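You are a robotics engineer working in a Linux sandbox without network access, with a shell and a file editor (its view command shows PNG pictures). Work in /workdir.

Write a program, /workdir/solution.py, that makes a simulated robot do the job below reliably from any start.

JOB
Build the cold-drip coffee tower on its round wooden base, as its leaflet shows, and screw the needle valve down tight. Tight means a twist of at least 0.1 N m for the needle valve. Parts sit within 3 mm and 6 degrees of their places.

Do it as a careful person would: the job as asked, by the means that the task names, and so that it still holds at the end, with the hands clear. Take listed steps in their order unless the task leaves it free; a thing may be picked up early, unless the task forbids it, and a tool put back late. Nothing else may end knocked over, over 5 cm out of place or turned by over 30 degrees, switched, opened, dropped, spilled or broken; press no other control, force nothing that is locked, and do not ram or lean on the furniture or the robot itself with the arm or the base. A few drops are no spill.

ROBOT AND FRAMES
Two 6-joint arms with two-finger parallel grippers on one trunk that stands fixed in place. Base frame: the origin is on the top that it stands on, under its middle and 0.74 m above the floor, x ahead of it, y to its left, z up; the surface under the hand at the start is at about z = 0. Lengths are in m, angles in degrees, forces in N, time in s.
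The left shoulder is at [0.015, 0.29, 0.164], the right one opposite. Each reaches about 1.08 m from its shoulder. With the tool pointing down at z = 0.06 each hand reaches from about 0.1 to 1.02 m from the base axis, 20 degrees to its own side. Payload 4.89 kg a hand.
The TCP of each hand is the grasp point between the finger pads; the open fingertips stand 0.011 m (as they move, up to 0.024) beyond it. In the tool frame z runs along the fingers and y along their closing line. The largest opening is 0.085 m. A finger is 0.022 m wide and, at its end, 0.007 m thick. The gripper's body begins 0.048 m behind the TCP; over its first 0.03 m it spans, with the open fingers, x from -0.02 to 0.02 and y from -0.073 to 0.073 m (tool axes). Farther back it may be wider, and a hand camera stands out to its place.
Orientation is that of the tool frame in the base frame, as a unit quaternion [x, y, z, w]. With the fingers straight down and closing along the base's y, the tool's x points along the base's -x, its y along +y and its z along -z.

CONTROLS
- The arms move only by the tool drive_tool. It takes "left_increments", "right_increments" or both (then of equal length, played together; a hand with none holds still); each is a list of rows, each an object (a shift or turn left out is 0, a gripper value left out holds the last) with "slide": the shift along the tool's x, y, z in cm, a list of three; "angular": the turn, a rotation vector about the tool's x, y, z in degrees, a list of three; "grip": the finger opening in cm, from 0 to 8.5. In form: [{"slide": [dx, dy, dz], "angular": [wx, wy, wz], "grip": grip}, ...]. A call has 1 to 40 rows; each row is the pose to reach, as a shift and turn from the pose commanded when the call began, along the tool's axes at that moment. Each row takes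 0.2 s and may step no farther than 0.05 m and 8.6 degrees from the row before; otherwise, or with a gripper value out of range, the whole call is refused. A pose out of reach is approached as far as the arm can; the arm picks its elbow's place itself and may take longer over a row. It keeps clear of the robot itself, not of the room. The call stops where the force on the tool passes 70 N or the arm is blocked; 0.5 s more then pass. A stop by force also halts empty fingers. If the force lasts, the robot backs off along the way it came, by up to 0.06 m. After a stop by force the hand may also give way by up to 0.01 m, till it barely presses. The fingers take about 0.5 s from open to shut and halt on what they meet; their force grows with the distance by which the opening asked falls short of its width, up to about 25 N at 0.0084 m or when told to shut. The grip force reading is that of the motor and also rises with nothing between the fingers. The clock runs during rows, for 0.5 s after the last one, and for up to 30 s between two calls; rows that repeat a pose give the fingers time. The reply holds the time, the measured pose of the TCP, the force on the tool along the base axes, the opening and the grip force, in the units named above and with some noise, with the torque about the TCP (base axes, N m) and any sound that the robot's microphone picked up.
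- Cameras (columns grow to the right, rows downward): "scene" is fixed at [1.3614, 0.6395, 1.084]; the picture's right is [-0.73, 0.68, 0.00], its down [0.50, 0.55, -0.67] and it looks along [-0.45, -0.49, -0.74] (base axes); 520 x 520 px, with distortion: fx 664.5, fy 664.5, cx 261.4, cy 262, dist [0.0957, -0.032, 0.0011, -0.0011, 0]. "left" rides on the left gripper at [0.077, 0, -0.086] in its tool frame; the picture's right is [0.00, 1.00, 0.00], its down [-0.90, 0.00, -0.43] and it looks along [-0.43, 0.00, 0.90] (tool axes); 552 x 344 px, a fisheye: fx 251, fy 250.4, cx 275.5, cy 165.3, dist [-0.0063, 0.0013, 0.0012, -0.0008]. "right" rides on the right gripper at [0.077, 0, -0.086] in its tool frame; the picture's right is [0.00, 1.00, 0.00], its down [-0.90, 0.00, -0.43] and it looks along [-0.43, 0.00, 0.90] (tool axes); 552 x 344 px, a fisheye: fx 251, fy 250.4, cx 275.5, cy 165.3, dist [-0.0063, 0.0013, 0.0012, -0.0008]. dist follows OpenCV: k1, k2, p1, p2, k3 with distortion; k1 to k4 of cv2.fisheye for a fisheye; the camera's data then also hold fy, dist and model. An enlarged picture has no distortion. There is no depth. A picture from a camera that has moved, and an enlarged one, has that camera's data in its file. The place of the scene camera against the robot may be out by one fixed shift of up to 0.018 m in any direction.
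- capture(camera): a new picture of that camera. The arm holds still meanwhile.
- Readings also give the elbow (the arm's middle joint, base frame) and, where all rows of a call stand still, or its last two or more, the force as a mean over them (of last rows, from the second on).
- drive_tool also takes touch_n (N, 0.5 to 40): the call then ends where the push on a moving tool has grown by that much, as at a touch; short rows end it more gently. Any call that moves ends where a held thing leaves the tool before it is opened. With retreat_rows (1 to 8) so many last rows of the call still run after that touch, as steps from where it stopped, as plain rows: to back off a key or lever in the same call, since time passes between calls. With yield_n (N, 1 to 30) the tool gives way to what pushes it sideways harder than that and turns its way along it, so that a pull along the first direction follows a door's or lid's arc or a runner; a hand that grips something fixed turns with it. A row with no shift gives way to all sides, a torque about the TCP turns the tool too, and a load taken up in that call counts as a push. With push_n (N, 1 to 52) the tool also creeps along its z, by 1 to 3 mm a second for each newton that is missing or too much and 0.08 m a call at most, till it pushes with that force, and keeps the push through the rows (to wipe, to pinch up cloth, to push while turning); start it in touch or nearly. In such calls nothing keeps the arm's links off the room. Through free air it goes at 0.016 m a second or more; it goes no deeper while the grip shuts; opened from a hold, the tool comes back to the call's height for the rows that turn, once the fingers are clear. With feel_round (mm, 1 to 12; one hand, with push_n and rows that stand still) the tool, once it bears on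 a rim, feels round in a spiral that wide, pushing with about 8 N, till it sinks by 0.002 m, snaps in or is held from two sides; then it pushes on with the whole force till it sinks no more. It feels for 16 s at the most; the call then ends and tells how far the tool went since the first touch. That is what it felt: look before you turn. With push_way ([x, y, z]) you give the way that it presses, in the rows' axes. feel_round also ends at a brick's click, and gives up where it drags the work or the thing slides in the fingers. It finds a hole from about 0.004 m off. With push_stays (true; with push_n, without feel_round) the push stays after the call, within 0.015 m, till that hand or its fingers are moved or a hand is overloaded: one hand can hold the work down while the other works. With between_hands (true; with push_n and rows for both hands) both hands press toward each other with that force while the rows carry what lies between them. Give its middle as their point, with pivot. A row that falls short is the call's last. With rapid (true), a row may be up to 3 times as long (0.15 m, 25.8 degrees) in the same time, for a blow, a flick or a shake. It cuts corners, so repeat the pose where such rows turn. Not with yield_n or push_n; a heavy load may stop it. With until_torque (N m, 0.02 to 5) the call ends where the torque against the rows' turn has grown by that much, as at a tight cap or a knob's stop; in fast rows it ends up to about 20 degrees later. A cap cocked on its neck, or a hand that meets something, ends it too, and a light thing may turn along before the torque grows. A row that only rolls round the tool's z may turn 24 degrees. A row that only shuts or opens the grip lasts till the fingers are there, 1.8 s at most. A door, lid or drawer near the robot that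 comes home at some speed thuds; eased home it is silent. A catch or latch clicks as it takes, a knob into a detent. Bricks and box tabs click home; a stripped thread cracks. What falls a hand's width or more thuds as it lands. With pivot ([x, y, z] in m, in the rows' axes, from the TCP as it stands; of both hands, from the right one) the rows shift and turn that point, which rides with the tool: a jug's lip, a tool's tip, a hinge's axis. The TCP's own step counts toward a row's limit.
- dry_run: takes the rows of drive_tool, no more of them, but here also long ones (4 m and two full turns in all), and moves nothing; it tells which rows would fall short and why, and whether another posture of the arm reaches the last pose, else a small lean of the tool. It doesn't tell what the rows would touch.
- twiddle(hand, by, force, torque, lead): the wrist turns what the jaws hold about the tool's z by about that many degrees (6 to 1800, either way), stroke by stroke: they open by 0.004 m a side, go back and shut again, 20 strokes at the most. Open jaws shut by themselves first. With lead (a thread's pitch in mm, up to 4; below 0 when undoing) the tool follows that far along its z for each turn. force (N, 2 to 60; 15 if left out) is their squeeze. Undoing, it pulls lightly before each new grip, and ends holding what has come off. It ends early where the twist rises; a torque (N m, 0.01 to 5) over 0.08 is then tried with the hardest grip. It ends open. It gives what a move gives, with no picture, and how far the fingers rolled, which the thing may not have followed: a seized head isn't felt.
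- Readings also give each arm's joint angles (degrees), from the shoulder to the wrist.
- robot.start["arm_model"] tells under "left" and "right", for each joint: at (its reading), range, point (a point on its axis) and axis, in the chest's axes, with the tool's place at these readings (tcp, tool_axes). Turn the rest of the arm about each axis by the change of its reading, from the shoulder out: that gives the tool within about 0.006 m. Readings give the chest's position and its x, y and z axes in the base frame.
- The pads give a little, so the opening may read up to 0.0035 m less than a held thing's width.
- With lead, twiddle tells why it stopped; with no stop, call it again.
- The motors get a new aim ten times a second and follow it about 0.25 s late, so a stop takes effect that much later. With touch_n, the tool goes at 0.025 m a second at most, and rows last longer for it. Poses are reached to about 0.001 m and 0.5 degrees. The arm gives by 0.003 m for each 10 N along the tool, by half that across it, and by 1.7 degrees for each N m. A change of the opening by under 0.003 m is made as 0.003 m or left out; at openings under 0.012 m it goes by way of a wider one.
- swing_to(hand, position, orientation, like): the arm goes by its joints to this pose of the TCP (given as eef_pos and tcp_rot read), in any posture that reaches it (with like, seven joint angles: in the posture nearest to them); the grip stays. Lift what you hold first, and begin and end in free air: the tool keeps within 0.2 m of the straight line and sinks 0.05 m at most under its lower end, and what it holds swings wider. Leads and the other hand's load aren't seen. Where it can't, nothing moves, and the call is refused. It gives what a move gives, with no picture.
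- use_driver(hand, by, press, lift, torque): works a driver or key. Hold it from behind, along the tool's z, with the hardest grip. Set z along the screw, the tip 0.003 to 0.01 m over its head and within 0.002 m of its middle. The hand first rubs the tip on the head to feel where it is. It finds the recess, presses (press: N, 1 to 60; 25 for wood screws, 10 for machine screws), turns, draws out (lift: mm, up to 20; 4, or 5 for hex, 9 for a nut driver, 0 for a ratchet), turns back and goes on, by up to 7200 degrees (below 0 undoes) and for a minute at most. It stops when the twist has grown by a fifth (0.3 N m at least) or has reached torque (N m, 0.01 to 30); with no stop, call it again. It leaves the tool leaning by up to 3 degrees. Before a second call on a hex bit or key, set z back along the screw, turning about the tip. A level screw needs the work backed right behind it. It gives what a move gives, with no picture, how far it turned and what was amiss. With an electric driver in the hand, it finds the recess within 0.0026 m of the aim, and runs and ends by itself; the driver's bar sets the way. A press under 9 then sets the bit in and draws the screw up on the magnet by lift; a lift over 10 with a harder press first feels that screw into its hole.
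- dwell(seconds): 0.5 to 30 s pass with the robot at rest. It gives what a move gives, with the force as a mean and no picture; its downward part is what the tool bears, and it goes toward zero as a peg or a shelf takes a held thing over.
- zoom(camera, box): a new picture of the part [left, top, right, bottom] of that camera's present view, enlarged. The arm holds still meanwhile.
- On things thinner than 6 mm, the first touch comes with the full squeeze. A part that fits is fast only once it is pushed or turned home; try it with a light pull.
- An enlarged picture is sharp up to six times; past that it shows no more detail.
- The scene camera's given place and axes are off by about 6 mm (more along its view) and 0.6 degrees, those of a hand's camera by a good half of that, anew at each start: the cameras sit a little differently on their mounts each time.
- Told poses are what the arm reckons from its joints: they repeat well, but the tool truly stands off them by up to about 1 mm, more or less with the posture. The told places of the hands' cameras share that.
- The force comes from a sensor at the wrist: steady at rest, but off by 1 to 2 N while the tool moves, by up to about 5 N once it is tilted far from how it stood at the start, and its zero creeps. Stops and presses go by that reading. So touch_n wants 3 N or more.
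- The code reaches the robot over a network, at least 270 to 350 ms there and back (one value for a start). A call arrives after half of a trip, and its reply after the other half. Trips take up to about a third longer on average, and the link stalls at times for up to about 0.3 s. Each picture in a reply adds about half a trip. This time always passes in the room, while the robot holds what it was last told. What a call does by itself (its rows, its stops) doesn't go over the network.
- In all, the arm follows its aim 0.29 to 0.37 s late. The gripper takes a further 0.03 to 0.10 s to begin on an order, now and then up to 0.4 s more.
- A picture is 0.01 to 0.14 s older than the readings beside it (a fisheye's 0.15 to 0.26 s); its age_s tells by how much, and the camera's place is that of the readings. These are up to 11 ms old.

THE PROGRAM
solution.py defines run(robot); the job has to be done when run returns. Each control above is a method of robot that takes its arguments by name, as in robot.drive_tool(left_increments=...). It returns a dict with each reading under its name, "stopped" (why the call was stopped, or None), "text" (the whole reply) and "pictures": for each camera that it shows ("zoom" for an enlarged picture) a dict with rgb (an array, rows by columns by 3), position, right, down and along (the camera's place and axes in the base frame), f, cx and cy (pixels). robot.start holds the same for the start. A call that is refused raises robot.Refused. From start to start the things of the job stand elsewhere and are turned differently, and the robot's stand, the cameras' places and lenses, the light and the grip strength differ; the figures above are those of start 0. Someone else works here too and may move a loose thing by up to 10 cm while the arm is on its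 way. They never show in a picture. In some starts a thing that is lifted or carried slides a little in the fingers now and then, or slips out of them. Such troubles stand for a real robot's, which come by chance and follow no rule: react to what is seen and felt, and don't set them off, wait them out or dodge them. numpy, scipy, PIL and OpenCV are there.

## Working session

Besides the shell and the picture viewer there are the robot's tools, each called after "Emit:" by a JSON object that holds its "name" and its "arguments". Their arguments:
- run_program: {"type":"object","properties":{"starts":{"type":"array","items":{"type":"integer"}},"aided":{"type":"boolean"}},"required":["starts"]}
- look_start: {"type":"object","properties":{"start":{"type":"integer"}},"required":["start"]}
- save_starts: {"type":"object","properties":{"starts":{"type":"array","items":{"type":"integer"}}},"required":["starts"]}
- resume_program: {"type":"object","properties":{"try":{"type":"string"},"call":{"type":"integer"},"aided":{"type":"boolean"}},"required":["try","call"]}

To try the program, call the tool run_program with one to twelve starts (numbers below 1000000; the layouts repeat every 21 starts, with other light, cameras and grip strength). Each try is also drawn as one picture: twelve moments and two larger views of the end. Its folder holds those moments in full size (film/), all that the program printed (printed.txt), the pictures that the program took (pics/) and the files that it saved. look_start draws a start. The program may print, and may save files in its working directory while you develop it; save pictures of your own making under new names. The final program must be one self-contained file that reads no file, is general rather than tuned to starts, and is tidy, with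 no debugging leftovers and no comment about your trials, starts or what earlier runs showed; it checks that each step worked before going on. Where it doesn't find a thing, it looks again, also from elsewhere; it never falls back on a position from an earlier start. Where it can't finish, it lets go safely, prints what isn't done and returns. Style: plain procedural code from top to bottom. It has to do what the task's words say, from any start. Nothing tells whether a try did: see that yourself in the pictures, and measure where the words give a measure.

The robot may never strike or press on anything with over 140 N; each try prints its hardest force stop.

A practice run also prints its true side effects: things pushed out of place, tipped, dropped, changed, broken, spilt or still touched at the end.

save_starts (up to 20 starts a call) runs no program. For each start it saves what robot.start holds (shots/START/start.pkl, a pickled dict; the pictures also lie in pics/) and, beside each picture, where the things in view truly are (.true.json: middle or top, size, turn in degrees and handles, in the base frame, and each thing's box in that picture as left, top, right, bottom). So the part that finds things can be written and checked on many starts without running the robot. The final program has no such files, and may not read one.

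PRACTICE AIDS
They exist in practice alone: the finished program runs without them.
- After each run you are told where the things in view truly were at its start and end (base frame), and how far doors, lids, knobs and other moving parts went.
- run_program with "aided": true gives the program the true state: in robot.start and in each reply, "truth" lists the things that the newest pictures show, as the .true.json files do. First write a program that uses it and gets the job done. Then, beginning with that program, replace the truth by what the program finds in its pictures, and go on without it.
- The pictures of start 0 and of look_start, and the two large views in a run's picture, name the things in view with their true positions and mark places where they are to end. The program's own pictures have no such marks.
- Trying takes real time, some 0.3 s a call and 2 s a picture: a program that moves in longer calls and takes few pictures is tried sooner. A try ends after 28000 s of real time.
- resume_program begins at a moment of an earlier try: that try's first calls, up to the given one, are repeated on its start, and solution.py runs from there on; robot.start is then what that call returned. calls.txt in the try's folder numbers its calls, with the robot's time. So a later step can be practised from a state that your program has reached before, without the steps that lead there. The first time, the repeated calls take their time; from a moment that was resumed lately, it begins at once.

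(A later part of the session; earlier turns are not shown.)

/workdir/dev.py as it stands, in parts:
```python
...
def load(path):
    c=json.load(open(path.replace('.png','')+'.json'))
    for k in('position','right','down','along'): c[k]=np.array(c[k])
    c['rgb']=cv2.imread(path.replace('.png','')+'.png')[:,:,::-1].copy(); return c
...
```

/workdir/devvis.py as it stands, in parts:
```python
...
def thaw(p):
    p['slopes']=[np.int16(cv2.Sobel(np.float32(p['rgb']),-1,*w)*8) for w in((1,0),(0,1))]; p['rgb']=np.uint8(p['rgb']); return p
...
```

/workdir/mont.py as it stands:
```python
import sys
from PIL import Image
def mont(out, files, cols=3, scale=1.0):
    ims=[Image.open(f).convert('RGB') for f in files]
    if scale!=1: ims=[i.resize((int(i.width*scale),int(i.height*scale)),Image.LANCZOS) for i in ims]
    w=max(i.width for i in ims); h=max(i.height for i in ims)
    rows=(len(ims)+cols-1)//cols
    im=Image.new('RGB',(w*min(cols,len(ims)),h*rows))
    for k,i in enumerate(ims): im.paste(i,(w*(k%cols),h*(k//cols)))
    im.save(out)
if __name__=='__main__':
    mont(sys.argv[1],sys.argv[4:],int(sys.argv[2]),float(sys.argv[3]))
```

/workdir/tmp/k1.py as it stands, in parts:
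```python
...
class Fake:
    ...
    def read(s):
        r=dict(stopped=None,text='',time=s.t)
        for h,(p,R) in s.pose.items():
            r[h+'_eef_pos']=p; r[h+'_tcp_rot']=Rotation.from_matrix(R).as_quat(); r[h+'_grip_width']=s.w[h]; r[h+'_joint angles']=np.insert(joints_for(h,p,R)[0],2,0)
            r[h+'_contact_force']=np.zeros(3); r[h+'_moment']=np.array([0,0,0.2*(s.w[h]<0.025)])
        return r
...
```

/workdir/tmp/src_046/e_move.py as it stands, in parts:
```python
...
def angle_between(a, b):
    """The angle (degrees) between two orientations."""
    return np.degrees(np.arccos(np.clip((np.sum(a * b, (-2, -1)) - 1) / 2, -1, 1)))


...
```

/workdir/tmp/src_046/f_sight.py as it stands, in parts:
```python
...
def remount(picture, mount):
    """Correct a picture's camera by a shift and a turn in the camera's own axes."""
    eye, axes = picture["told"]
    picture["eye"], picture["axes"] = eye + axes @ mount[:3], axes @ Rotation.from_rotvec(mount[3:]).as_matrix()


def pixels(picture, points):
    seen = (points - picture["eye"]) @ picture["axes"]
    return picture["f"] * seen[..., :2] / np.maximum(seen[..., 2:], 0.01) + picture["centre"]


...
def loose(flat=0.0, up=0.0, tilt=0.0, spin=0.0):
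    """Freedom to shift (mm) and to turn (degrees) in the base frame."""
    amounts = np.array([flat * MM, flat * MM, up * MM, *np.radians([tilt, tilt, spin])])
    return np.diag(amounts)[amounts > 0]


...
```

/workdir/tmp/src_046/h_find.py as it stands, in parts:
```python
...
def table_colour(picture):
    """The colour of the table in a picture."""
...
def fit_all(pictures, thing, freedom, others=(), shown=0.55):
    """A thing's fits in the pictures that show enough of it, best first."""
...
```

```bash
cd /workdir && f=runs/047_start48/log.txt; n=$(grep -n "INJECTED sieve" $f | head -1 | cut -d: -f1); sed -n "$((n)),$((n+22))p" $f | grep -v @call | cut -c1-150; echo; f=runs/047_start57/log.txt; n=$(grep -n "short \[0.0 -0.2 15.3\]" $f | head -1 | cut -d: -f1); sed -n "$((n-18)),$((n+60))p" $f | grep -v '@call\|touch_n\|seat socket agree 0.00' | cut -c1-130
```

```text
INJECTED sieve [820 -12 195] @ 432
Trying again, because the sieve has slipped out of the fingers.
  104 suspects sieve @434 0.59/0.5[801 -33 146]z1.0 0.34/1.0[801 -33 179]z1.0 0.32/0.9[676 105 146]z1.0
  105 examine sieve @438 0.45/0.7[802 -32 156]z1.0 0.44/0.7[802 -32 156]z1.0 0.43/0.7[802 -32 146]z1.0
  search sieve 1 [801.6 -32.2 156.1] [0.0 0.0 1.0] 0.4463
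The sieve is found.
plan take sieve merit=0.254 hand=right number=15 turn=160 width=0.012 opening=0.019 lean=-5 style=0
  106 look sieve agree 0.45 view 0.58 d=[-1.5 -1.9 -0.0] rot=[0.0 0.0 0.0] at [800.1 -34.6 145.1]
      443 drive r touch_n z=180.5 F=[-0.6 0.0 -0.3] M=[0.00 -0.13 0.02] w=19.6 g=0 
      444 drive r  z=180.7 F=[-0.8 0.3 0.3] M=[-0.02 -0.12 0.03] w=12.8 g=43 
  TRUTH @445 filter now at [800 -33 193]
  TRUTH @446 filter now at [799 -33 180]
  107 hold sieve agree 0.39 view 0.78 d=[-0.3 -0.5 1.0] rot=[-2.4 2.0 0.0] at [798.4 -34.2 188.2]
  108 seat chamber agree 0.56 view 0.45 d=[0.3 -0.1 -0.3] rot=[0.0 0.0 0.0] at [799.5 -34.8 106.7]
  TRUTH @449 filter now at [800 -32 173]
  TRUTH @450 filter now at [800 -32 168]
  TRUTH @451 filter now at [800 -33 157]
      451 drive r touch_n z=199.1 F=[-0.8 -0.7 -0.1] M=[0.09 -0.09 0.03] w=12.8 g=43 
  short [0.0 0.1 -3.3] 0
      452 drive r  z=199.1 F=[-0.3 -0.4 -0.1] M=[0.10 -0.05 0.04] w=19.2 g=0 
  109 done sieve agree 0.42 view 0.89 d=[0.5 1.1 -2.1] rot=[0.4 -2.2 0.0] at [800.0 -33.7 165.9]
plan take post merit=0.975 hand=right number=14 turn=50 width=0.015 opening=0.029 lean=-10 style=0

  short [-0.2 0.1 0.2] 0
      212 drive l  z=29.1 F=[-0.1 0.1 -0.4] M=[-0.01 -0.02 0.04] w=12.7 g=0 
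  043 look needle agree 0.48 view 0.85 d=[7.3 -9.0 -5.9] rot=[-0.0 0.0 21.2] at [907.3 36.4 -2.9]
plan take needle merit=0.469 hand=left number=79 turn=0.223 width=0.022 opening=0.036 lean=-55 style=2
  044 look needle agree 0.59 view 1.00 d=[-2.5 9.8 -1.2] rot=[-0.0 0.0 0.1] at [905.2 45.1 1.8]
Trying again, because the needle has moved.
plan take needle merit=0.344 hand=left number=85 turn=180 width=0.022 opening=0.036 lean=50 style=2
  045 look needle agree 0.61 view 1.00 d=[-1.1 0.1 -2.3] rot=[-0.0 -0.0 -0.2] at [903.4 46.8 0.7]
      221 drive l  z=30.9 F=[-1.1 0.2 -0.3] M=[-0.02 -0.10 0.10] w=21.9 g=27 
  046 hold needle agree 0.79 view 0.97 d=[-5.0 -2.4 -1.6] rot=[3.2 0.3 -2.2] at [776.2 94.9 39.1]
  047 hold needle agree 0.76 view 0.98 d=[-0.1 -0.2 0.1] rot=[-0.0 0.0 -0.0] at [781.8 97.8 39.6]
  short [0.0 -0.2 15.3] 0
  049 hold needle agree 0.78 view 0.98 d=[0.2 -0.0 0.0] rot=[-0.0 -0.1 0.2] at [781.3 97.4 39.5]
  short [1.7 0.0 15.5] 0
  051 hold needle agree 0.74 view 0.97 d=[-0.2 -0.0 0.3] rot=[-0.1 -0.1 0.2] at [782.0 97.7 39.6]
  short [-0.6 1.6 15.7] 0
  053 hold needle agree 0.76 view 0.98 d=[0.5 0.1 -0.2] rot=[-0.0 -0.0 0.0] at [782.0 96.8 39.5]
  short [-1.7 -0.0 15.7] 0
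  055 hold needle agree 0.80 view 0.98 d=[0.0 -0.0 0.0] rot=[0.1 -0.1 0.0] at [780.8 97.0 39.2]
  short [0.2 -1.6 15.6] 0
  057 hold needle agree 0.79 view 0.98 d=[0.5 0.5 0.2] rot=[0.1 -0.3 0.3] at [781.3 97.8 39.4]
  short [3.1 0.7 15.8] 0
  059 hold needle agree 0.77 view 0.98 d=[-0.1 -0.1 -0.3] rot=[-0.1 0.0 0.1] at [781.3 96.7 39.1]
  short [0.7 3.4 15.4] 0
  061 hold needle agree 0.80 view 0.98 d=[0.6 0.2 0.2] rot=[0.0 -0.1 0.1] at [781.4 96.9 40.1]
  short [-0.8 2.7 15.7] 0
  063 hold needle agree 0.80 view 0.99 d=[0.3 0.0 -0.3] rot=[0.0 -0.1 0.1] at [780.3 97.7 39.7]
  short [-2.2 -0.5 -1.0] 0
      303 drive l  z=104.7 F=[-1.5 1.2 0.6] M=[-0.01 -0.17 0.24] w=28.9 g=0 
  065 look needle agree 0.66 view 0.84 d=[-2.5 -1.3 0.0] rot=[-3.5 1.5 0.0] at [779.0 95.9 5.8]
plan take needle merit=0.0611 hand=left number=22 turn=0 width=0.022 opening=0.036 lean=30 style=0
  066 look needle agree 0.64 view 0.87 d=[-0.0 0.1 -0.5] rot=[-0.4 0.3 -0.0] at [778.9 95.9 5.3]
      310 drive l  z=109.1 F=[-1.0 0.1 0.4] M=[0.00 -0.11 0.10] w=21.6 g=27 
plan pull vessel left [0.1] [320.0] [12.0] [-60.6 -35.0]
  067 hold needle agree 0.75 view 0.93 d=[0.8 -0.1 -0.6] rot=[-0.0 -0.8 0.4] at [979.2 -2.1 87.2]
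  068 look vessel agree 0.52 view 0.98 d=[1.9 -3.1 -1.8] rot=[0.0 0.0 0.0] at [1015.6 15.4 -1.8]
  069 look vessel agree 0.51 view 0.97 d=[-2.1 1.0 -1.4] rot=[0.0 0.0 0.0] at [951.6 -17.5 -1.4]
```

```bash
cd /workdir && python3 mont.py tmp/m.png 3 0.55 runs/047_start48/ov109.jpg runs/047_start48/film/11* $(ls runs/047_start52/ov*.jpg | sed -n "$(grep 'done sieve' runs/047_start52/log.txt | tail -1 | awk '{print $1+0}')p"); grep -h "done sieve" runs/04[2-7]*/log.txt | awk '{printf "%s ",$5}'; echo; grep -h "done lid" runs/04[2-7]*/log.txt | awk '{printf "%s ",$5}'; echo;  grep -h "done filter" runs/04[2-7]*/log.txt | awk '{printf "%s ",$5}'; echo; grep "mount\|survey" runs/047_start58/log.txt | cut -c1-120; ./py - <<'E'
import pickle,glob,numpy as np
np.set_printoptions(precision=1,suppress=True,linewidth=200)
import re
for d in sorted(glob.glob('/workdir/runs/04[67]_start*')):
    J=sorted(glob.glob(d+'/job*.pkl')); a=pickle.load(open(J[0],'rb'))['mount']; b=pickle.load(open(J[-1],'rb'))['mount']
    dz=[float(m.group(1)) for l in open(d+'/log.txt') if (m:=re.search(r'look (?:ring|funnel|lid|carafe) .* d=\[\S+ \S+ (\S+)\]',l))]
    print(d[-11:],*[np.r_[b[h][:3]*1000,np.degrees(b[h][3:])] for h in b],'z before',[round(a[h][2]*1000,1) for h in a],'dz',np.round(np.median(dz),1))
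E
```

```text
0.63 0.61 0.64 0.58 0.61 0.56 0.68 0.70 0.64 0.61 0.62 0.58 0.72 0.64 0.67 0.72 0.62 0.66 0.63 0.42 0.48 0.63 0.67 0.63 
0.78 0.75 0.79 0.69 0.71 0.79 0.74 0.77 0.75 0.72 0.74 0.79 0.73 0.75 0.75 0.75 0.74 0.76 0.76 0.76 
0.76 0.71 0.76 0.76 0.78 0.79 0.71 0.74 0.77 0.80 0.79 0.67 0.79 0.69 0.73 0.79 0.72 0.79 0.77 0.71 0.75 0.81 0.75 0.73 0.75 
  survey [] 4
plan surveyed
  001 mount base agree 0.61 view 1.00 d=[0.6 1.0 3.1] rot=[0.0 0.0 0.0] at [870.7 143.5 3.1]
  002 mount base agree 0.60 view 1.00 d=[-0.6 -1.6 2.8] rot=[0.0 0.0 -0.0] at [869.4 140.8 2.8]
  003 mount base agree 0.59 view 1.00 d=[1.7 -0.5 2.9] rot=[0.0 0.0 0.1] at [871.7 141.9 2.9]
046_start22 [ 3.6 -0.6  2.1  0.6 -0.2  0.2] [ 1.1  4.1 -4.4 -0.  -0.1 -0.1] z before [np.float64(2.0), np.float64(-4.0)] dz -1.1
046_start26 [-0.3 -1.5 -7.4 -0.2 -0.  -0.3] [-0.5 -1.3  1.7 -0.1  0.3 -0.2] z before [np.float64(-7.2), np.float64(2.0)] dz -0.7
046_start30 [-0.6 -1.5 -0.1  0.2  0.5 -0.2] [ 1.3  5.  -5.3  0.2  0.3 -0.2] z before [np.float64(-0.4), np.float64(-4.9)] dz -1.2
046_start32 [-0.2  0.8  1.4  0.6 -0.3  0.1] [-2.1  3.8  8.2  0.1 -0.2  0.2] z before [np.float64(1.3), np.float64(8.4)] dz -1.5
046_start39 [ 0.8 -0.5  5.3 -0.3 -0.2 -0.1] [-0.2  1.8  4.8 -0.2  0.3  0.1] z before [np.float64(5.4), np.float64(4.7)] dz -0.8
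046_start40 [ 0.4 -0.8 -6.9  0.  -0.1 -0.2] [ 0.3 -2.6 -0.4  0.2 -0.1  0.4] z before [np.float64(-6.8), np.float64(-0.4)] dz 0.1
047_start48 [-2.7 -0.9  4.5  0.1 -0.   0.1] [-1.9 -2.2 -6.1  0.2 -0.1  0.2] z before [np.float64(4.4), np.float64(-6.2)] dz 1.0
047_start50 [-1.3  0.  -4.1 -0.  -0.2  0.4] [ 1.1  2.2 -3.9  0.  -0.1  0.7] z before [np.float64(-3.8), np.float64(-4.2)] dz -0.2
047_start52 [ 1.6 -0.2  2.4 -0.   0.2 -0.4] [ 0.6  1.4  1.4  0.4  0.2 -0.2] z before [np.float64(2.3), np.float64(3.6)] dz -0.3
047_start57 [ 0.6 -0.6 -3.6  0.2  0.2 -0.2] [ 5.6  1.2  1.9  0.  -0.2  0.1] z before [np.float64(-3.5), np.float64(2.2)] dz -1.3
047_start58 [ 0.7 -4.4 -1.8 -0.3  0.1  0. ] [-3.2  2.  -5.  -0.5 -0.   0. ] z before [np.float64(-1.9), np.float64(-5.1)] dz 2.8
047_start59 [-3.2 -5.9  4.8  0.  -0.   0.2] [ 0.6 -0.4  3.3 -0.2 -0.2  0. ] z before [np.float64(4.5), np.float64(2.7)] dz 1.1
```

View /workdir/tmp/m.png

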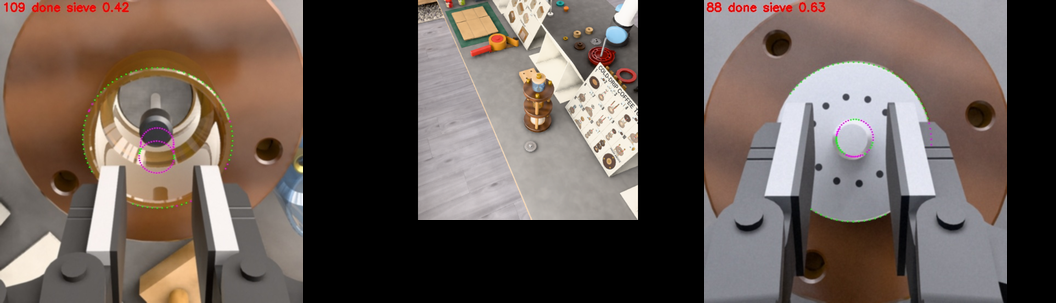

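```bash
cd /workdir && cat > tmp/c1.py <<'E'
import sys; sys.path.insert(0,'/workdir')
from devvis import *
import glob,devjob
np.set_printoptions(precision=2,suppress=True,linewidth=200)
def cal(job,pictures,things,slack,lens):
    sights=[(k,f) for k,thing in enumerate(things) for f in fit_all(pictures,thing,loose(slack,slack/3,0,1.5*("holes" in thing)),[t for t in things+job["blocks"] if t is not thing]) if f["agree"]>LEAST[thing["kind"]]]
    trust=np.r_[[0.004]*3,[0.008]*3]
    for p in pictures: p.setdefault('f0',p['f'])
    def misfit(x):
        for p in pictures:
            remount(p,x[:6] if p["hand"]=="left" else x[6:12]); p['f']=p['f0']*(1+x[-1 if p['hand']=='left' else -2]*('f' in lens))
        errors=[x[:6]/trust,x[6:12]/trust,x[12:]/0.05]
        for k,sight in sights:
            (own,uv,normals,weights),(dx,dy)=sight["matches"],x[12+2*k:14+2*k]
            points=own@sight["axes"].T+things[k]["foot"]+[dx,dy,x[-3]*('z' in lens)]
            errors.append(((pixels(sight["picture"],points)-uv)*normals).sum(1)*np.sqrt(weights*40/weights.sum()))
        return np.concatenate(errors)
    r=least_squares(misfit,np.r_[job["mount"]["left"],job["mount"]["right"],np.zeros(2*len(things)+3)],loss="soft_l1",x_scale=MM,ftol=1e-4)
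    x=r.x; return f"{lens:2s} cost {r.cost:.0f} mz {x[2]*1e3:.1f} {x[8]*1e3:.1f} f% {x[-1]*100:.2f} {x[-2]*100:.2f} z {x[-3]*1e3:.1f}"
for d in sys.argv[1:]:
    d='/workdir/runs/'+d
    P=[thaw(p) for p in pickle.load(open(d+'/low.pkl','rb'))]; job=pickle.load(open(sorted(glob.glob(d+'/job*.pkl'))[1],'rb'))
    for k in range(1,7):
        D=pickle.load(open(d+f'/fit{k:03d}.pkl','rb'))
        if D['tag']=='mount': P.append(thaw(D['picture']))
    p=P[-1]; print(d[-11:],len(P),'axes off',angle_between(p['told'][1],p['tool'][1]@CAMERA_AXES).round(2), 'table', [table_colour(q) for q in P[:2]+P[-8:-6]])
    for lens in('','f','z','fz'):
        for p in P: remount(p,job['mount'][p['hand']]); p['f']=p.get('f0',p['f'])
        print('   ',cal(job,P,job['things'],0.7,lens))
E
./py tmp/c1.py 047_start58 046_start32 047_start48
```

```text
047_start58 27 axes off 0.0 table [array([5.07, 0.04, 0.03], dtype=float32), array([5.09, 0.04, 0.03], dtype=float32), array([5.13, 0.01, 0.02], dtype=float32), array([5.09, 0.01, 0.02], dtype=float32)]
       cost 1357 mz -1.7 -5.0 f% 0.00 0.00 z 0.0
    f  cost 1303 mz 0.2 -3.8 f% -0.56 -0.27 z -0.0
    z  cost 1033 mz -7.1 -10.3 f% 0.00 0.00 z 6.0
    fz cost 1016 mz -5.9 -9.3 f% -0.31 -0.19 z 5.8
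046_start32 24 axes off 0.43 table [array([5.06, 0.02, 0.02], dtype=float32), array([5.05, 0.02, 0.02], dtype=float32), array([ 5.11,  0.02, -0.01], dtype=float32), array([ 4.98,  0.03, -0.01], dtype=float32)]
       cost 917 mz 1.4 8.2 f% 0.00 0.00 z 0.0
    f  cost 907 mz -1.8 7.1 f% 0.74 0.28 z -0.0
    z  cost 860 mz 3.6 10.8 f% 0.00 0.00 z -2.5
    fz cost 853 mz -0.3 10.9 f% 0.88 -0.01 z -2.5
047_start48 30 axes off 0.36 table [array([5.1 , 0.04, 0.03], dtype=float32), array([5.02, 0.04, 0.03], dtype=float32), array([5.04, 0.04, 0.04], dtype=float32), array([5.17, 0.04, 0.03], dtype=float32)]
       cost 1291 mz 4.4 -6.1 f% 0.00 0.00 z 0.0
    f  cost 1259 mz 4.7 -4.6 f% -0.08 -0.45 z -0.0
    z  cost 1284 mz 3.6 -7.0 f% 0.00 0.00 z 0.8
    fz cost 1246 mz 3.6 -5.6 f% -0.06 -0.48 z 1.1
```

```bash
cd /workdir && cat > tmp/c2.py <<'E'
import sys; sys.path.insert(0,'/workdir')
from devvis import *
import glob,devjob,re
np.set_printoptions(precision=1,suppress=True,linewidth=200)
for d in sorted(glob.glob('/workdir/runs/04[5-7]_start*')):
    L=open(d+'/log.txt').read().split('\n')
    # contact heights: TCP z at touch minus pinch z is planned; report 'short' of parts set on the table, and the chest
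    job=pickle.load(open(sorted(glob.glob(d+'/job*.pkl'))[1],'rb'))
    dz={h:[] for h in('left','right')}; sh=[]; hand=None
    for i,l in enumerate(L):
        if l.startswith('plan take'): hand=re.search(r'hand=(\w+)',l).group(1)
        if (m:=re.search(r'look (?:ring|funnel|lid|carafe|finial|sieve|post) agree 0.[5-9].* d=\[\S+ \S+ (\S+)\]',l)) and hand: dz[hand].append(float(m.group(1)))
        if (m:=re.match(r'  short \[\S+ \S+ (\S+)\] 0$',l)) and abs(float(m.group(1)))<4.5: sh.append(float(m.group(1)))
    T=pickle.load(open(d+'/truth.pkl','rb')); b=[t for t in T if t['name']=='tower base'][0]
    print(d[-11:],'dz',np.array([np.median(v) for v in dz.values()]),'short',np.median(sh).round(1),'truth z',b['centre'][2],'base err',(job['built'][0]['foot'][:2]-b['centre'][:2])*1000)
E
./py tmp/c2.py; python3 - <<'E'
import pickle,glob
for n in (0,1,2,3):
    s=pickle.load(open(f'/workdir/shots/{n}/start.pkl','rb')); print([(k,v) for k,v in s.items() if 'chest' in k])
E
grep -c "touch_n.*w=[3-8][0-9].*g=0.*stopped" runs/047_start58/log.txt
```

```text
045_start21 dz [nan nan] short nan truth z 0.01 base err [-0.4  0.2]
045_start23 dz [ 0.1 -0.2] short -0.6 truth z 0.01 base err [-0.   0.2]
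045_start24 dz [-0.4 -0.2] short -0.7 truth z 0.01 base err [-0.4  0.2]
045_start26 dz [-0.9 -2.4] short -0.7 truth z 0.01 base err [-0.4 -0.6]
045_start30 dz [-1.1 -0.9] short -1.8 truth z 0.01 base err [-1.1 -1.3]
045_start35 dz [ 0.3 -0.1] short -0.1 truth z 0.01 base err [1.1 0.3]
046_start22 dz [-0.9 -1.6] short -1.4 truth z 0.01 base err [-0.  -0.8]
046_start26 dz [-0.7 -0.7] short -1.0 truth z 0.01 base err [-0.4 -0.6]
046_start30 dz [-1.1 -0.7] short -1.6 truth z 0.01 base err [-0.9 -1.2]
046_start32 dz [-1.1 -0.8] short -1.3 truth z 0.01 base err [-0.2 -1.4]
046_start39 dz [-0.7 -1.2] short -1.2 truth z 0.01 base err [-0.3  0.4]
046_start40 dz [ 0.  -0.6] short -0.6 truth z 0.01 base err [0.7 0.7]
047_start48 dz [-0.3  0.3] short -0.1 truth z 0.01 base err [0.7 0.2]
047_start50 dz [-0.4  0.1] short -0.7 truth z 0.01 base err [ 46.7 -41.2]
047_start52 dz [-0.4  1.3] short -0.3 truth z 0.01 base err [-0.9 -0.8]
047_start57 dz [-0.6 -1.6] short -1.4 truth z 0.01 base err [-1.4 -1.7]
047_start58 dz [1.2 1.6] short 3.0 truth z 0.01 base err [-0.   2.3]
047_start59 dz [0.5 1.1] short 0.0 truth z 0.01 base err [ 0.2 -0.2]
[('chest position', [-0.0, 0.0001, 0.1641]), ('chest axes', [[1.0, 0.0004, 0.0], [-0.0004, 1.0, 0.0], [0.0, 0.0, 1.0]])]
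[('chest position', [-0.0, 0.0, 0.164]), ('chest axes', [[1.0, 0.0, 0.0], [0.0, 1.0, 0.0], [0.0, 0.0, 1.0]])]
[('chest position', [-0.0, -0.0002, 0.1641]), ('chest axes', [[1.0, 0.0, 0.0], [0.0, 1.0, 0.0], [0.0, 0.0, 1.0]])]
[('chest position', [-0.0, -0.0002, 0.164]), ('chest axes', [[1.0, 0.0004, 0.0], [-0.0004, 1.0, 0.0], [0.0, 0.0, 1.0]])]
0
numpy/_core/fromnumeric.py:3860: RuntimeWarning: Mean of empty slice.
  return _methods._mean(a, axis=axis, dtype=dtype,
numpy/_core/_methods.py:144: RuntimeWarning: invalid value encountered in scalar divide
  ret = ret.dtype.type(ret / rcount)
```

```bash
cd /workdir && wc -l src/* && cat src/k_act.py
```

```text
    28 src/a_head.py
    84 src/b_arm.py
    74 src/c_parts.py
   190 src/d_room.py
    90 src/e_move.py
   244 src/f_sight.py
    15 src/g_look.py
   226 src/h_find.py
   127 src/i_plan.py
    95 src/j_survey.py
   333 src/k_act.py
   333 src/l_stage.py
    96 src/m_screw.py
    89 src/n_build.py
    31 src/o_run.py
  2055 total

# ---------------------------------------------------------------- watching the parts

def note(*words):
    pass


def others_than(job, thing):
    return [t for t in job["things"] + job["blocks"] if t is not thing and not t.get("lost")]


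def move_to(thing, pose):
    thing["foot"], thing["axes"] = pose["foot"].copy(), pose["axes"]


def inspect(job, hand, thing, freedom, target=None, wider=()):
    """A close look at a thing, and its fit; wider searches are taken only where they agree clearly better."""
    kind, others = thing["kind"], others_than(job, thing)
    picture = look(job, hand, middle_of(thing) if target is None else target, max(RADIUS[kind], 0.4 * HEIGHT[kind]) + 0.022)
    turns = np.arange(-8, 9, 2) if "holes" in thing and not any(thing is t for t in job["built"][1:]) else np.zeros(1)
    fits = [fit([picture], shifted(thing, np.radians([0, 0, 0, 0, 0, turn])), freedom, others) for turn in turns]
    seen = fits[np.argmax([f["agree"] for f in fits] - 0.003 * abs(turns))]
    for factor in wider:
        rough = fit([picture], thing, freedom * factor, others)
        if rough["agree"] > seen["agree"] + 0.03:
            seen = max(seen, fit([picture], rough, freedom, others), key=lambda f: f["agree"])
    return {**seen, "there": seen["agree"] > LEAST[kind] * (1.15 if kind == "finial" else 0.9) and seen["in_view"] > 0.2, "picture": picture}


def view_from_above(job, target, radius, taken):
    """A picture round a point, from another side than those already taken; in a list that is empty if there is no way."""
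    headings, leans, aways = (a.ravel() for a in np.meshgrid(np.arange(0, 360, 15.0), np.arange(-50, 31, 10.0), [0.27, 0.35, 0.45]))
    axes = tool_axes(headings, leans)
    sights = axes @ [-0.2, 0, 0.98]
    eyes = target - aways[:, None] * sights
    places, worth = eyes - axes @ CAMERA_IN_TOOL, -sights[:, 2] - aways
    for picture in taken:
        before = (target - picture["eye"]) / np.linalg.norm(target - picture["eye"])
        worth = worth * np.clip(np.linalg.norm(sights - before, axis=1) / 0.5, 0.05, 1)
    tall = [t for t in job["built"] + job["leaflets"] if middle_of(t)[2] > target[2] + 0.02]
    rays = target - np.linspace(0.04, 0.27, 24)[:, None] * sights[:, None]
    worth = worth.clip(0) * np.interp(balls_gap(tall, rays, np.zeros(1)), [0, 0.02], [0.2, 1])
    # Two views from one hand agree better than one from each.
    merits = np.array([ease(job, hand, places, axes, 0.085, [0 * UP, -0.04 * UP]) * worth * (0.5 if taken and taken[0]["hand"] != hand else 1)
                       for hand in SIDE])
    side, best = np.unravel_index(merits.argmax(), merits.shape)
    hand = list(SIDE)[side]
    try:
        park(job, OTHER[hand])
        travel(job, hand, places[best], axes[best], grip=0.085 if job["held"][hand] is None else None)
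    except Trouble:
        return []
    return [{**look(job, hand, target, radius), "screens": [dict(held) for held in job["held"].values() if held is not None]}]


def level_under(job, point):
    """The height of the highest flat top under a point: a ring's, the base's, the rack's or the table's."""
    flats = [(t, t["foot"][2] + HEIGHT[t["kind"]]) for t in job["things"] if "holes" in t and not t.get("lost")] + [(job["blocks"][0], RACK[2])]
    return max([0.0] + [top for t, top in flats if top < point[2] and thing_gap(t, np.array([[*point[:2], top]]))[0] < 0.025])


def sunk(pose):
    """How deep a pose reaches into the table."""
    radii, heights = np.array(PROFILES[pose["kind"]]).T * MM
    return max(-pose["foot"][2] - (heights * pose["axes"][2, 2] - radii * np.hypot(*pose["axes"][:2, 2])).min(), 0)


def is_taken(job, pose):
    """Whether a pose lies just where another part is known to be, which can look much like it."""
    rivals = [t for t in job["things"] if not t.get("lost") and not is_held(job, t)
              and (t["kind"] == pose["kind"] or pose["kind"] != "needle" and "holes" not in t and on_table(t))]
    offsets = [(middle_of(pose) - middle_of(t), RADIUS[t["kind"]], HEIGHT[t["kind"]]) for t in rivals]
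    return any(np.hypot(*off[:2]) < min(0.6 * radius, 0.015) and abs(off[2]) < 0.45 * height for off, radius, height in offsets)


def examine(job, thing, middle, known):
    """Look closely at a place from two sides; gives the pose that a lost part has there, or None."""
    kind, pictures = thing["kind"], []
    for _ in range(2):
        pictures += view_from_above(job, middle, max(RADIUS[kind], HEIGHT[kind] / 2) + 0.03, pictures)
    free = likely_poses(pictures, kind, middle) if pictures else []
    free = [fit(pictures, fit(pictures, pose, loose(2, 2, 4, 4), known), loose(1, 1, 2, 2), known) for pose in free]
    resting = [{"kind": kind, "foot": seat["foot"], "axes": seat["axes"]} for seat in (thing.get("home"), thing.get("seat")) if seat and pictures]
    for pose in free:
        middle, ways = middle_of(pose), [nearest_rest(pose)] if lies(pose) else [way for way in rests(kind, [0]) if not lies(way)]
        resting += [{**way, "foot": way["foot"] + [*middle[:2], level]} for way in ways for level in {0.0, level_under(job, middle)}]
    options = [fit(pictures, pose, loose(2, 0.3, 0, 3 * lies(pose)), known) for pose in resting]
    options += [{**pose, "foot": pose["foot"] + sunk(pose) * UP, "agree": pose["agree"] - 0.06} for pose in free if kind != "base" and sunk(pose) < 0.004]
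    options = [pose for pose in options if not is_taken(job, pose)]
    note("examine", pictures, options, thing, known)
    best = max(options, key=lambda pose: pose["agree"] * min(pose["in_view"], 0.4), default=None)
    if best and best["agree"] > 0.9 * LEAST[kind] and best["in_view"] > 0.2:
        return hole_turn(pictures[0], best) if "holes" in thing else best
    return None


def suspects(job, thing, pictures, target, known):
    """The places round a target where these wide pictures seem to show a lost part, the likeliest first."""
    area = np.clip(target[:2] + [[-0.16], [0.16]], *WORK_AREA)
    guesses = likely_rests(pictures, thing["kind"], area, 5, fallen=True, level=target[2])
    guesses += [(0.3, {"kind": thing["kind"], "foot": pose["foot"], "axes": pose["axes"]}) for pose in (thing.get("home"), thing.get("seat")) if pose]
    fits = [(score, seen) for score, guess in guesses for seen in fit_all(pictures, guess, loose(2, 0, 0, 4 * lies(guess)), known, 0.25)[:1]]
    note("suspects", pictures, fits, thing, known)
    fits = [seen for score, seen in sorted(fits, key=lambda f: -f[0] - f[1]["agree"]) if not is_taken(job, seen)]
    return [middle_of(seen) for seen in fits if seen["agree"] > 0.75 * least_for(seen)][:3]


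def find_again(job, thing):
    """Look for a part that is not where it was: first close by, then all over the table, and everywhere from two sides."""
    thing["lost"], last, examined = True, middle_of(thing), []
    known = [t for t in others_than(job, thing) if not is_held(job, t)]
    low, high = sorted(fence["foot"][1] - np.sign(fence["foot"][1]) * fence["block"][1] / 2 for fence in job["fences"])
    close_by = [(np.r_[last[:2], level], []) for level in (level_under(job, last), 0.0) if not 0 < level < 0.05]
    all_over = [(np.array([x, y, 0]), []) for y in np.arange(low + 0.1, high, 0.19) for x in (0.74, 0.94)]
    all_over.sort(key=lambda place: np.linalg.norm(place[0] - last))
    for target, pictures in 2 * close_by + 3 * all_over:
        pictures += view_from_above(job, target, 0.15, pictures)
        for middle in suspects(job, thing, pictures, target, known) if pictures else []:
            if sum(np.linalg.norm(middle - other) < 0.012 for other in examined) < len(pictures) / 2:
                examined.append(middle)
                found = examine(job, thing, middle, known)
                if found:
                    move_to(thing, found)
                    thing.update(lost=False, examined=True)
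                    note("search", thing["kind"], len(examined), middle_of(found) * 1000, found["axes"][:, 2], found["agree"])
                    print(f"The {thing['kind']} is found{', fallen over' * bool(is_fallen(thing))}.")
                    return
    raise Missing(f"the {thing['kind']} cannot be found")


def sight(job, hand, thing):
    """Take a close look at a resting part and correct its place; tells whether it was about there, or had to be looked for."""
    freedom, examined = loose(2, 1, 0, 3 * (abs(thing["axes"][2, 2]) < 0.99) + 1.5 * ("holes" in thing)), thing.pop("examined", False)
    if thing["kind"] == "needle" and not lies(thing):
        freedom = np.vstack([loose(0.7, 0.5), np.radians(1.5) * np.array([[0, -0.037, 0, 1, 0, 0], [0.037, 0, 0, 0, 1, 0]])])
    seen = inspect(job, hand, thing, freedom, wider=[2.5])
    note("look", thing, seen)
    if thing["kind"] == "finial" and not lies(thing):
        over = shifted(thing, np.r_[(seen["foot"] - thing["foot"]) * [1, 1, 0], np.pi, 0, 0])
        for _ in range(2):
            over = fit([seen["picture"]], over, loose(3), others_than(job, thing))
        if over["agree"] > max(seen["agree"] + 0.15 * is_fallen(thing), 0.55):
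            note("over", over["agree"])
            move_to(thing, over)
            return False
    if not seen["there"]:
        if examined and (seen["agree"] > 0.15 or seen["in_view"] < 0.3):
            return True
        find_again(job, thing)
        return False
    ray = middle_of(seen) - seen["picture"]["eye"]
    seen["foot"][:2] += ray[:2] * (thing["foot"][2] - seen["foot"][2]) / min(ray[2], -0.6 * np.linalg.norm(ray))
    seen["foot"][2] = thing["foot"][2]
    moved = np.linalg.norm(seen["foot"] - thing["foot"])
    move_to(thing, seen)
    return moved < 0.006


def swing(before, after):
    """The smallest turn that takes one direction to another."""
    return Rotation.align_vectors(after, before)[0].as_matrix()


def check_hold(job, hand):
    """See how the part sits in the fingers; tells whether it sits about as it did."""
    thing, (p, axes) = job["held"][hand], tcp(job, hand)
    freedom = np.zeros((5, 6))
    freedom[:3, :3], freedom[3:, 3:] = axes.T * np.array([[1.5], [1.0], [1.5]]) * MM, axes.T[:2] * np.radians([[0.5], [2]])
    if "holes" in thing:
        freedom = np.vstack([freedom, loose(spin=1.5)])
    seen = inspect(job, hand, thing, freedom, wider=[2.5, 5])
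    note("hold", thing, seen)
    if not seen["there"]:
        return True
    if "holes" not in thing:
        seen["axes"] = swing(thing["axes"][:, 2], seen["axes"][:, 2]) @ thing["axes"]
    slid = np.linalg.norm(seen["foot"] - thing["foot"]) > 0.005 or angle_between(seen["axes"], thing["axes"]) > 6
    move_to(thing, seen)
    thing["in_hand"] = axes.T @ (seen["foot"] - p), axes.T @ seen["axes"]
    return not slid


def measure_seat(job, hand, seat):
    """Look at what a part is to stand on, and correct its seat by that."""
    for support in seat["on"]:
        target = support["foot"] + HEIGHT[support["kind"]] * UP * (0.9 if support["kind"] == "post" else 0.7)
        seen = inspect(job, hand, support, loose(2, 1, 0, 1.5 * ("holes" in support)), target)
        note("seat", support, seen)
        if seen["there"]:
            off = (seen["foot"] - support["foot"]) * [1, 1, 0]
            move_to(support, {**seen, "foot": support["foot"] + off * np.clip(np.linalg.norm(off) / 0.002, 0.7, 1)})
        elif support is job["built"][-1] is job["built"][0] and seen["in_view"] > 0.2:
            support["lost"] = True
            raise Trouble("the base is not where it was")
    if len(seat["on"]) == 3:
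        feet = np.array([post["foot"] for post in seat["on"]])
        spokes = (feet - feet.mean(0)) @ [1, 1j, 0]
        seat["foot"][:2], seat["axes"] = feet.mean(0)[:2], turned(np.angle((spokes**3).sum(), deg=True) / 3)
    elif seat["on"]:
        support = seat["on"][0]
        holes = support["foot"] + (HOLES if seat["kind"] in ("post", "finial") else np.zeros((1, 3))) @ support["axes"].T
        seat["foot"][:2] = holes[np.linalg.norm((holes - seat["foot"])[:, :2], axis=1).argmin(), :2]


# ---------------------------------------------------------------- taking and setting down

NUDGES = [0 * UP] * 2 + [far * turned(angle)[:, 0] for far, step in ((0.0015, 90), (0.003, 60)) for angle in range(0, 360, step)]


def grasp_of(thing):
    """The tool's pose in the frame of the part that it holds."""
    place, axes = thing["in_hand"]
    return -axes.T @ place, axes.T


def pose_on(thing, grasp, turn):
    places, axes = poses_round(thing, grasp, turn)
    return places[0, 0], axes[0, 0]


def as_seat(kind, pose):
    """A resting pose as a seat to set a part down in."""
    return {"kind": kind, "foot": pose["foot"].copy(), "axes": pose["axes"], "depth": 0.036 if lies(pose) and kind in GLASS else 0.02, "on": []}


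def take(job, thing, plan):
    """Pinch a part as planned and lift it."""
    hand, kind, lift = plan["hand"], thing["kind"], lift_for(thing) * UP
    note("plan", "take", kind, {**plan, "lean": LEANS[plan.get("number", 0)], "style": STYLES[plan["number"]] if "number" in plan else 9})
    park(job, OTHER[hand])
    p, axes = pose_on(thing, plan["grasp"], plan["turn"])
    travel(job, hand, p + lift, axes, grip=plan["opening"])
    if not sight(job, hand, thing):
        raise Trouble(f"the {kind} has moved")
    p, axes = pose_on(thing, plan["grasp"], plan["turn"])
    slide(job, hand, p + 0.85 * lift, axes)
    if slide(job, hand, p, step=0.005, touch_n=5)["stopped"] and tcp(job, hand)[0][2] > p[2] + 0.002:
        slide(job, hand, p + lift)
        raise Trouble(f"the fingers met something over the {kind}")
    set_grip(job, hand, 0)
    thing["pinch"] = job["now"][hand + "_grip_width"]
    if not (abs(thing["pinch"] - plan["width"]) < 0.004 if "width" in plan else thing["pinch"] > 0.002):
        set_grip(job, hand, plan["opening"])
        slide(job, hand, p + lift, step=0.012)
        raise Trouble(f"the fingers have missed the {kind}")
    p, axes = tcp(job, hand)
    own_axes = thing["axes"] if "holes" in thing else thing["axes"] @ turned(plan["turn"])
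    thing["in_hand"] = axes.T @ (thing["foot"] - p), axes.T @ own_axes
    if kind != "ring":
        thing["in_hand"][0][1] = -plan["grasp"][0] @ plan["grasp"][1][:, 1]
    if kind != "needle":
        thing["home"] = as_seat(kind, thing)
    job["held"][hand] = thing
    if kind == "needle" and np.linalg.norm(thing["foot"] - thing["home"]["foot"]) < 0.008 and not lies(thing):
        # A needle that leans in its hole would jam there and take the rack along.
        pivot, turn = thing["foot"] + 0.008 * thing["axes"][:, 2], swing(thing["axes"][:, 2], UP)
        slide(job, hand, pivot + turn @ (job["aim"][hand][0] - pivot), turn @ job["aim"][hand][1], step=0.003)
    slide(job, hand, job["aim"][hand][0] + lift, step=0.012)


def over_seat(job, hand, seat):
    """The tool pose, nearest in turn to the present one, that has the held part in its seat."""
    (places,), (axes,) = poses_round(seat, grasp_of(job["held"][hand]), np.arange(0, 360, 120 if "holes" in seat else 0.25))
    nearest = angle_between(axes, job["aim"][hand][1]).argmin()
    return places[nearest], axes[nearest]


def hover(job, hand, thing, grasp, seat, rise=0.0, grip=None):
    """Take a hand over a seat in the best turn for its grasp; tells how far over the seat it is to let go."""
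    turns = np.arange(0, 360, 120) if "holes" in seat else spins(seat)
    (merits,), (shorts,) = setting_merits(job, hand, thing, seat, grasp, turns)
    (places,), (axes,) = poses_round(seat, grasp, turns)
    best = (merits * (1 - 0.0003 * angle_between(axes, job["aim"][hand][1]))).argmax()
    if merits[best] <= 0:
        raise Trouble(f"the {hand} hand cannot bring the {seat['kind']} to its place")
    park(job, OTHER[hand])
    travel(job, hand, places[best] + (seat["depth"] + 0.014 + rise) * UP, axes[best], grip)
    return shorts[best]


def bring_home(job, hand, seat):
    """Lower a held part into its seat till it is home."""
    thing, depth = job["held"][hand], seat["depth"]
    thing["seat"] = seat
    for nudge in NUDGES:
        short = hover(job, hand, thing, grasp_of(thing), seat)
        if not check_hold(job, hand):
            continue
        measure_seat(job, hand, seat)
        p, axes = over_seat(job, hand, seat)
        slide(job, hand, p + nudge + (depth + 0.008) * UP, axes)
        slide(job, hand, p + nudge + (depth + 0.003) * UP, rest=1)
        for touch in (4, 6, 9) if seat["kind"] in ("post", "finial") else (4, 4, 4):
            slide(job, hand, p + nudge + (short or -0.003) * UP, step=0.0015, touch_n=touch)
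            left = tcp(job, hand)[0][2] - p[2] - short
            if left < 0.002:
                break
        note("short", (tcp(job, hand)[0] - p) * 1000, short)
        if left < 0.003:
            return
        slide(job, hand, p + nudge + (depth + 0.014) * UP, step=0.008)
    raise Trouble(f"the {seat['kind']} does not go home")


def settle(thing, seat):
    """Take a part to be in its seat, with the turn about its axis that it has."""
    move_to(thing, {**seat, "axes": thing["axes"] if is_fallen(seat) else turned(np.degrees(np.arctan2(*thing["axes"][1::-1, 0])))})


def let_go(job, hand, seat):
    """Open the fingers, draw the hand off, and see that the part stays in its seat."""
    thing, job["held"][hand] = job["held"][hand], None
    top = job["aim"][hand][0] + (seat["foot"][2] - thing["foot"][2] + max(seat["depth"] + 0.014, 0.03)) * UP
    set_grip(job, hand, job["now"][hand + "_grip_width"] + 0.007)
    settle(thing, seat)
    slide(job, hand, top, step=0.012)
    if all(support["kind"] == "socket" for support in seat["on"]):
        sight(job, hand, thing)
        return
    seen = inspect(job, hand, thing, loose(1.5, 1.5, 2 * (thing["kind"] != "needle"), 1.5 * ("holes" in thing)), wider=[3])
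    note("done", thing, seen)
    off = (seen["foot"] - seat["foot"]) @ seen["picture"]["axes"] * [1, 1, 0.45]
    if np.linalg.norm(off) > 0.005 or seen["axes"][:, 2] @ seat["axes"][:, 2] < np.cos(np.radians(6)):
        seen["there"] = fit([seen["picture"]], thing, loose(0.7, 0.7), others_than(job, thing))["agree"] > max(seen["agree"] - 0.05, LEAST[thing["kind"]])
    if not seen["there"]:
        move_to(thing, seen)
        thing["lost"] = True
        raise Trouble(f"the {seat['kind']} has not stayed in its place")


def set_down(job, hand, seat):
    bring_home(job, hand, seat)
    let_go(job, hand, seat)
```

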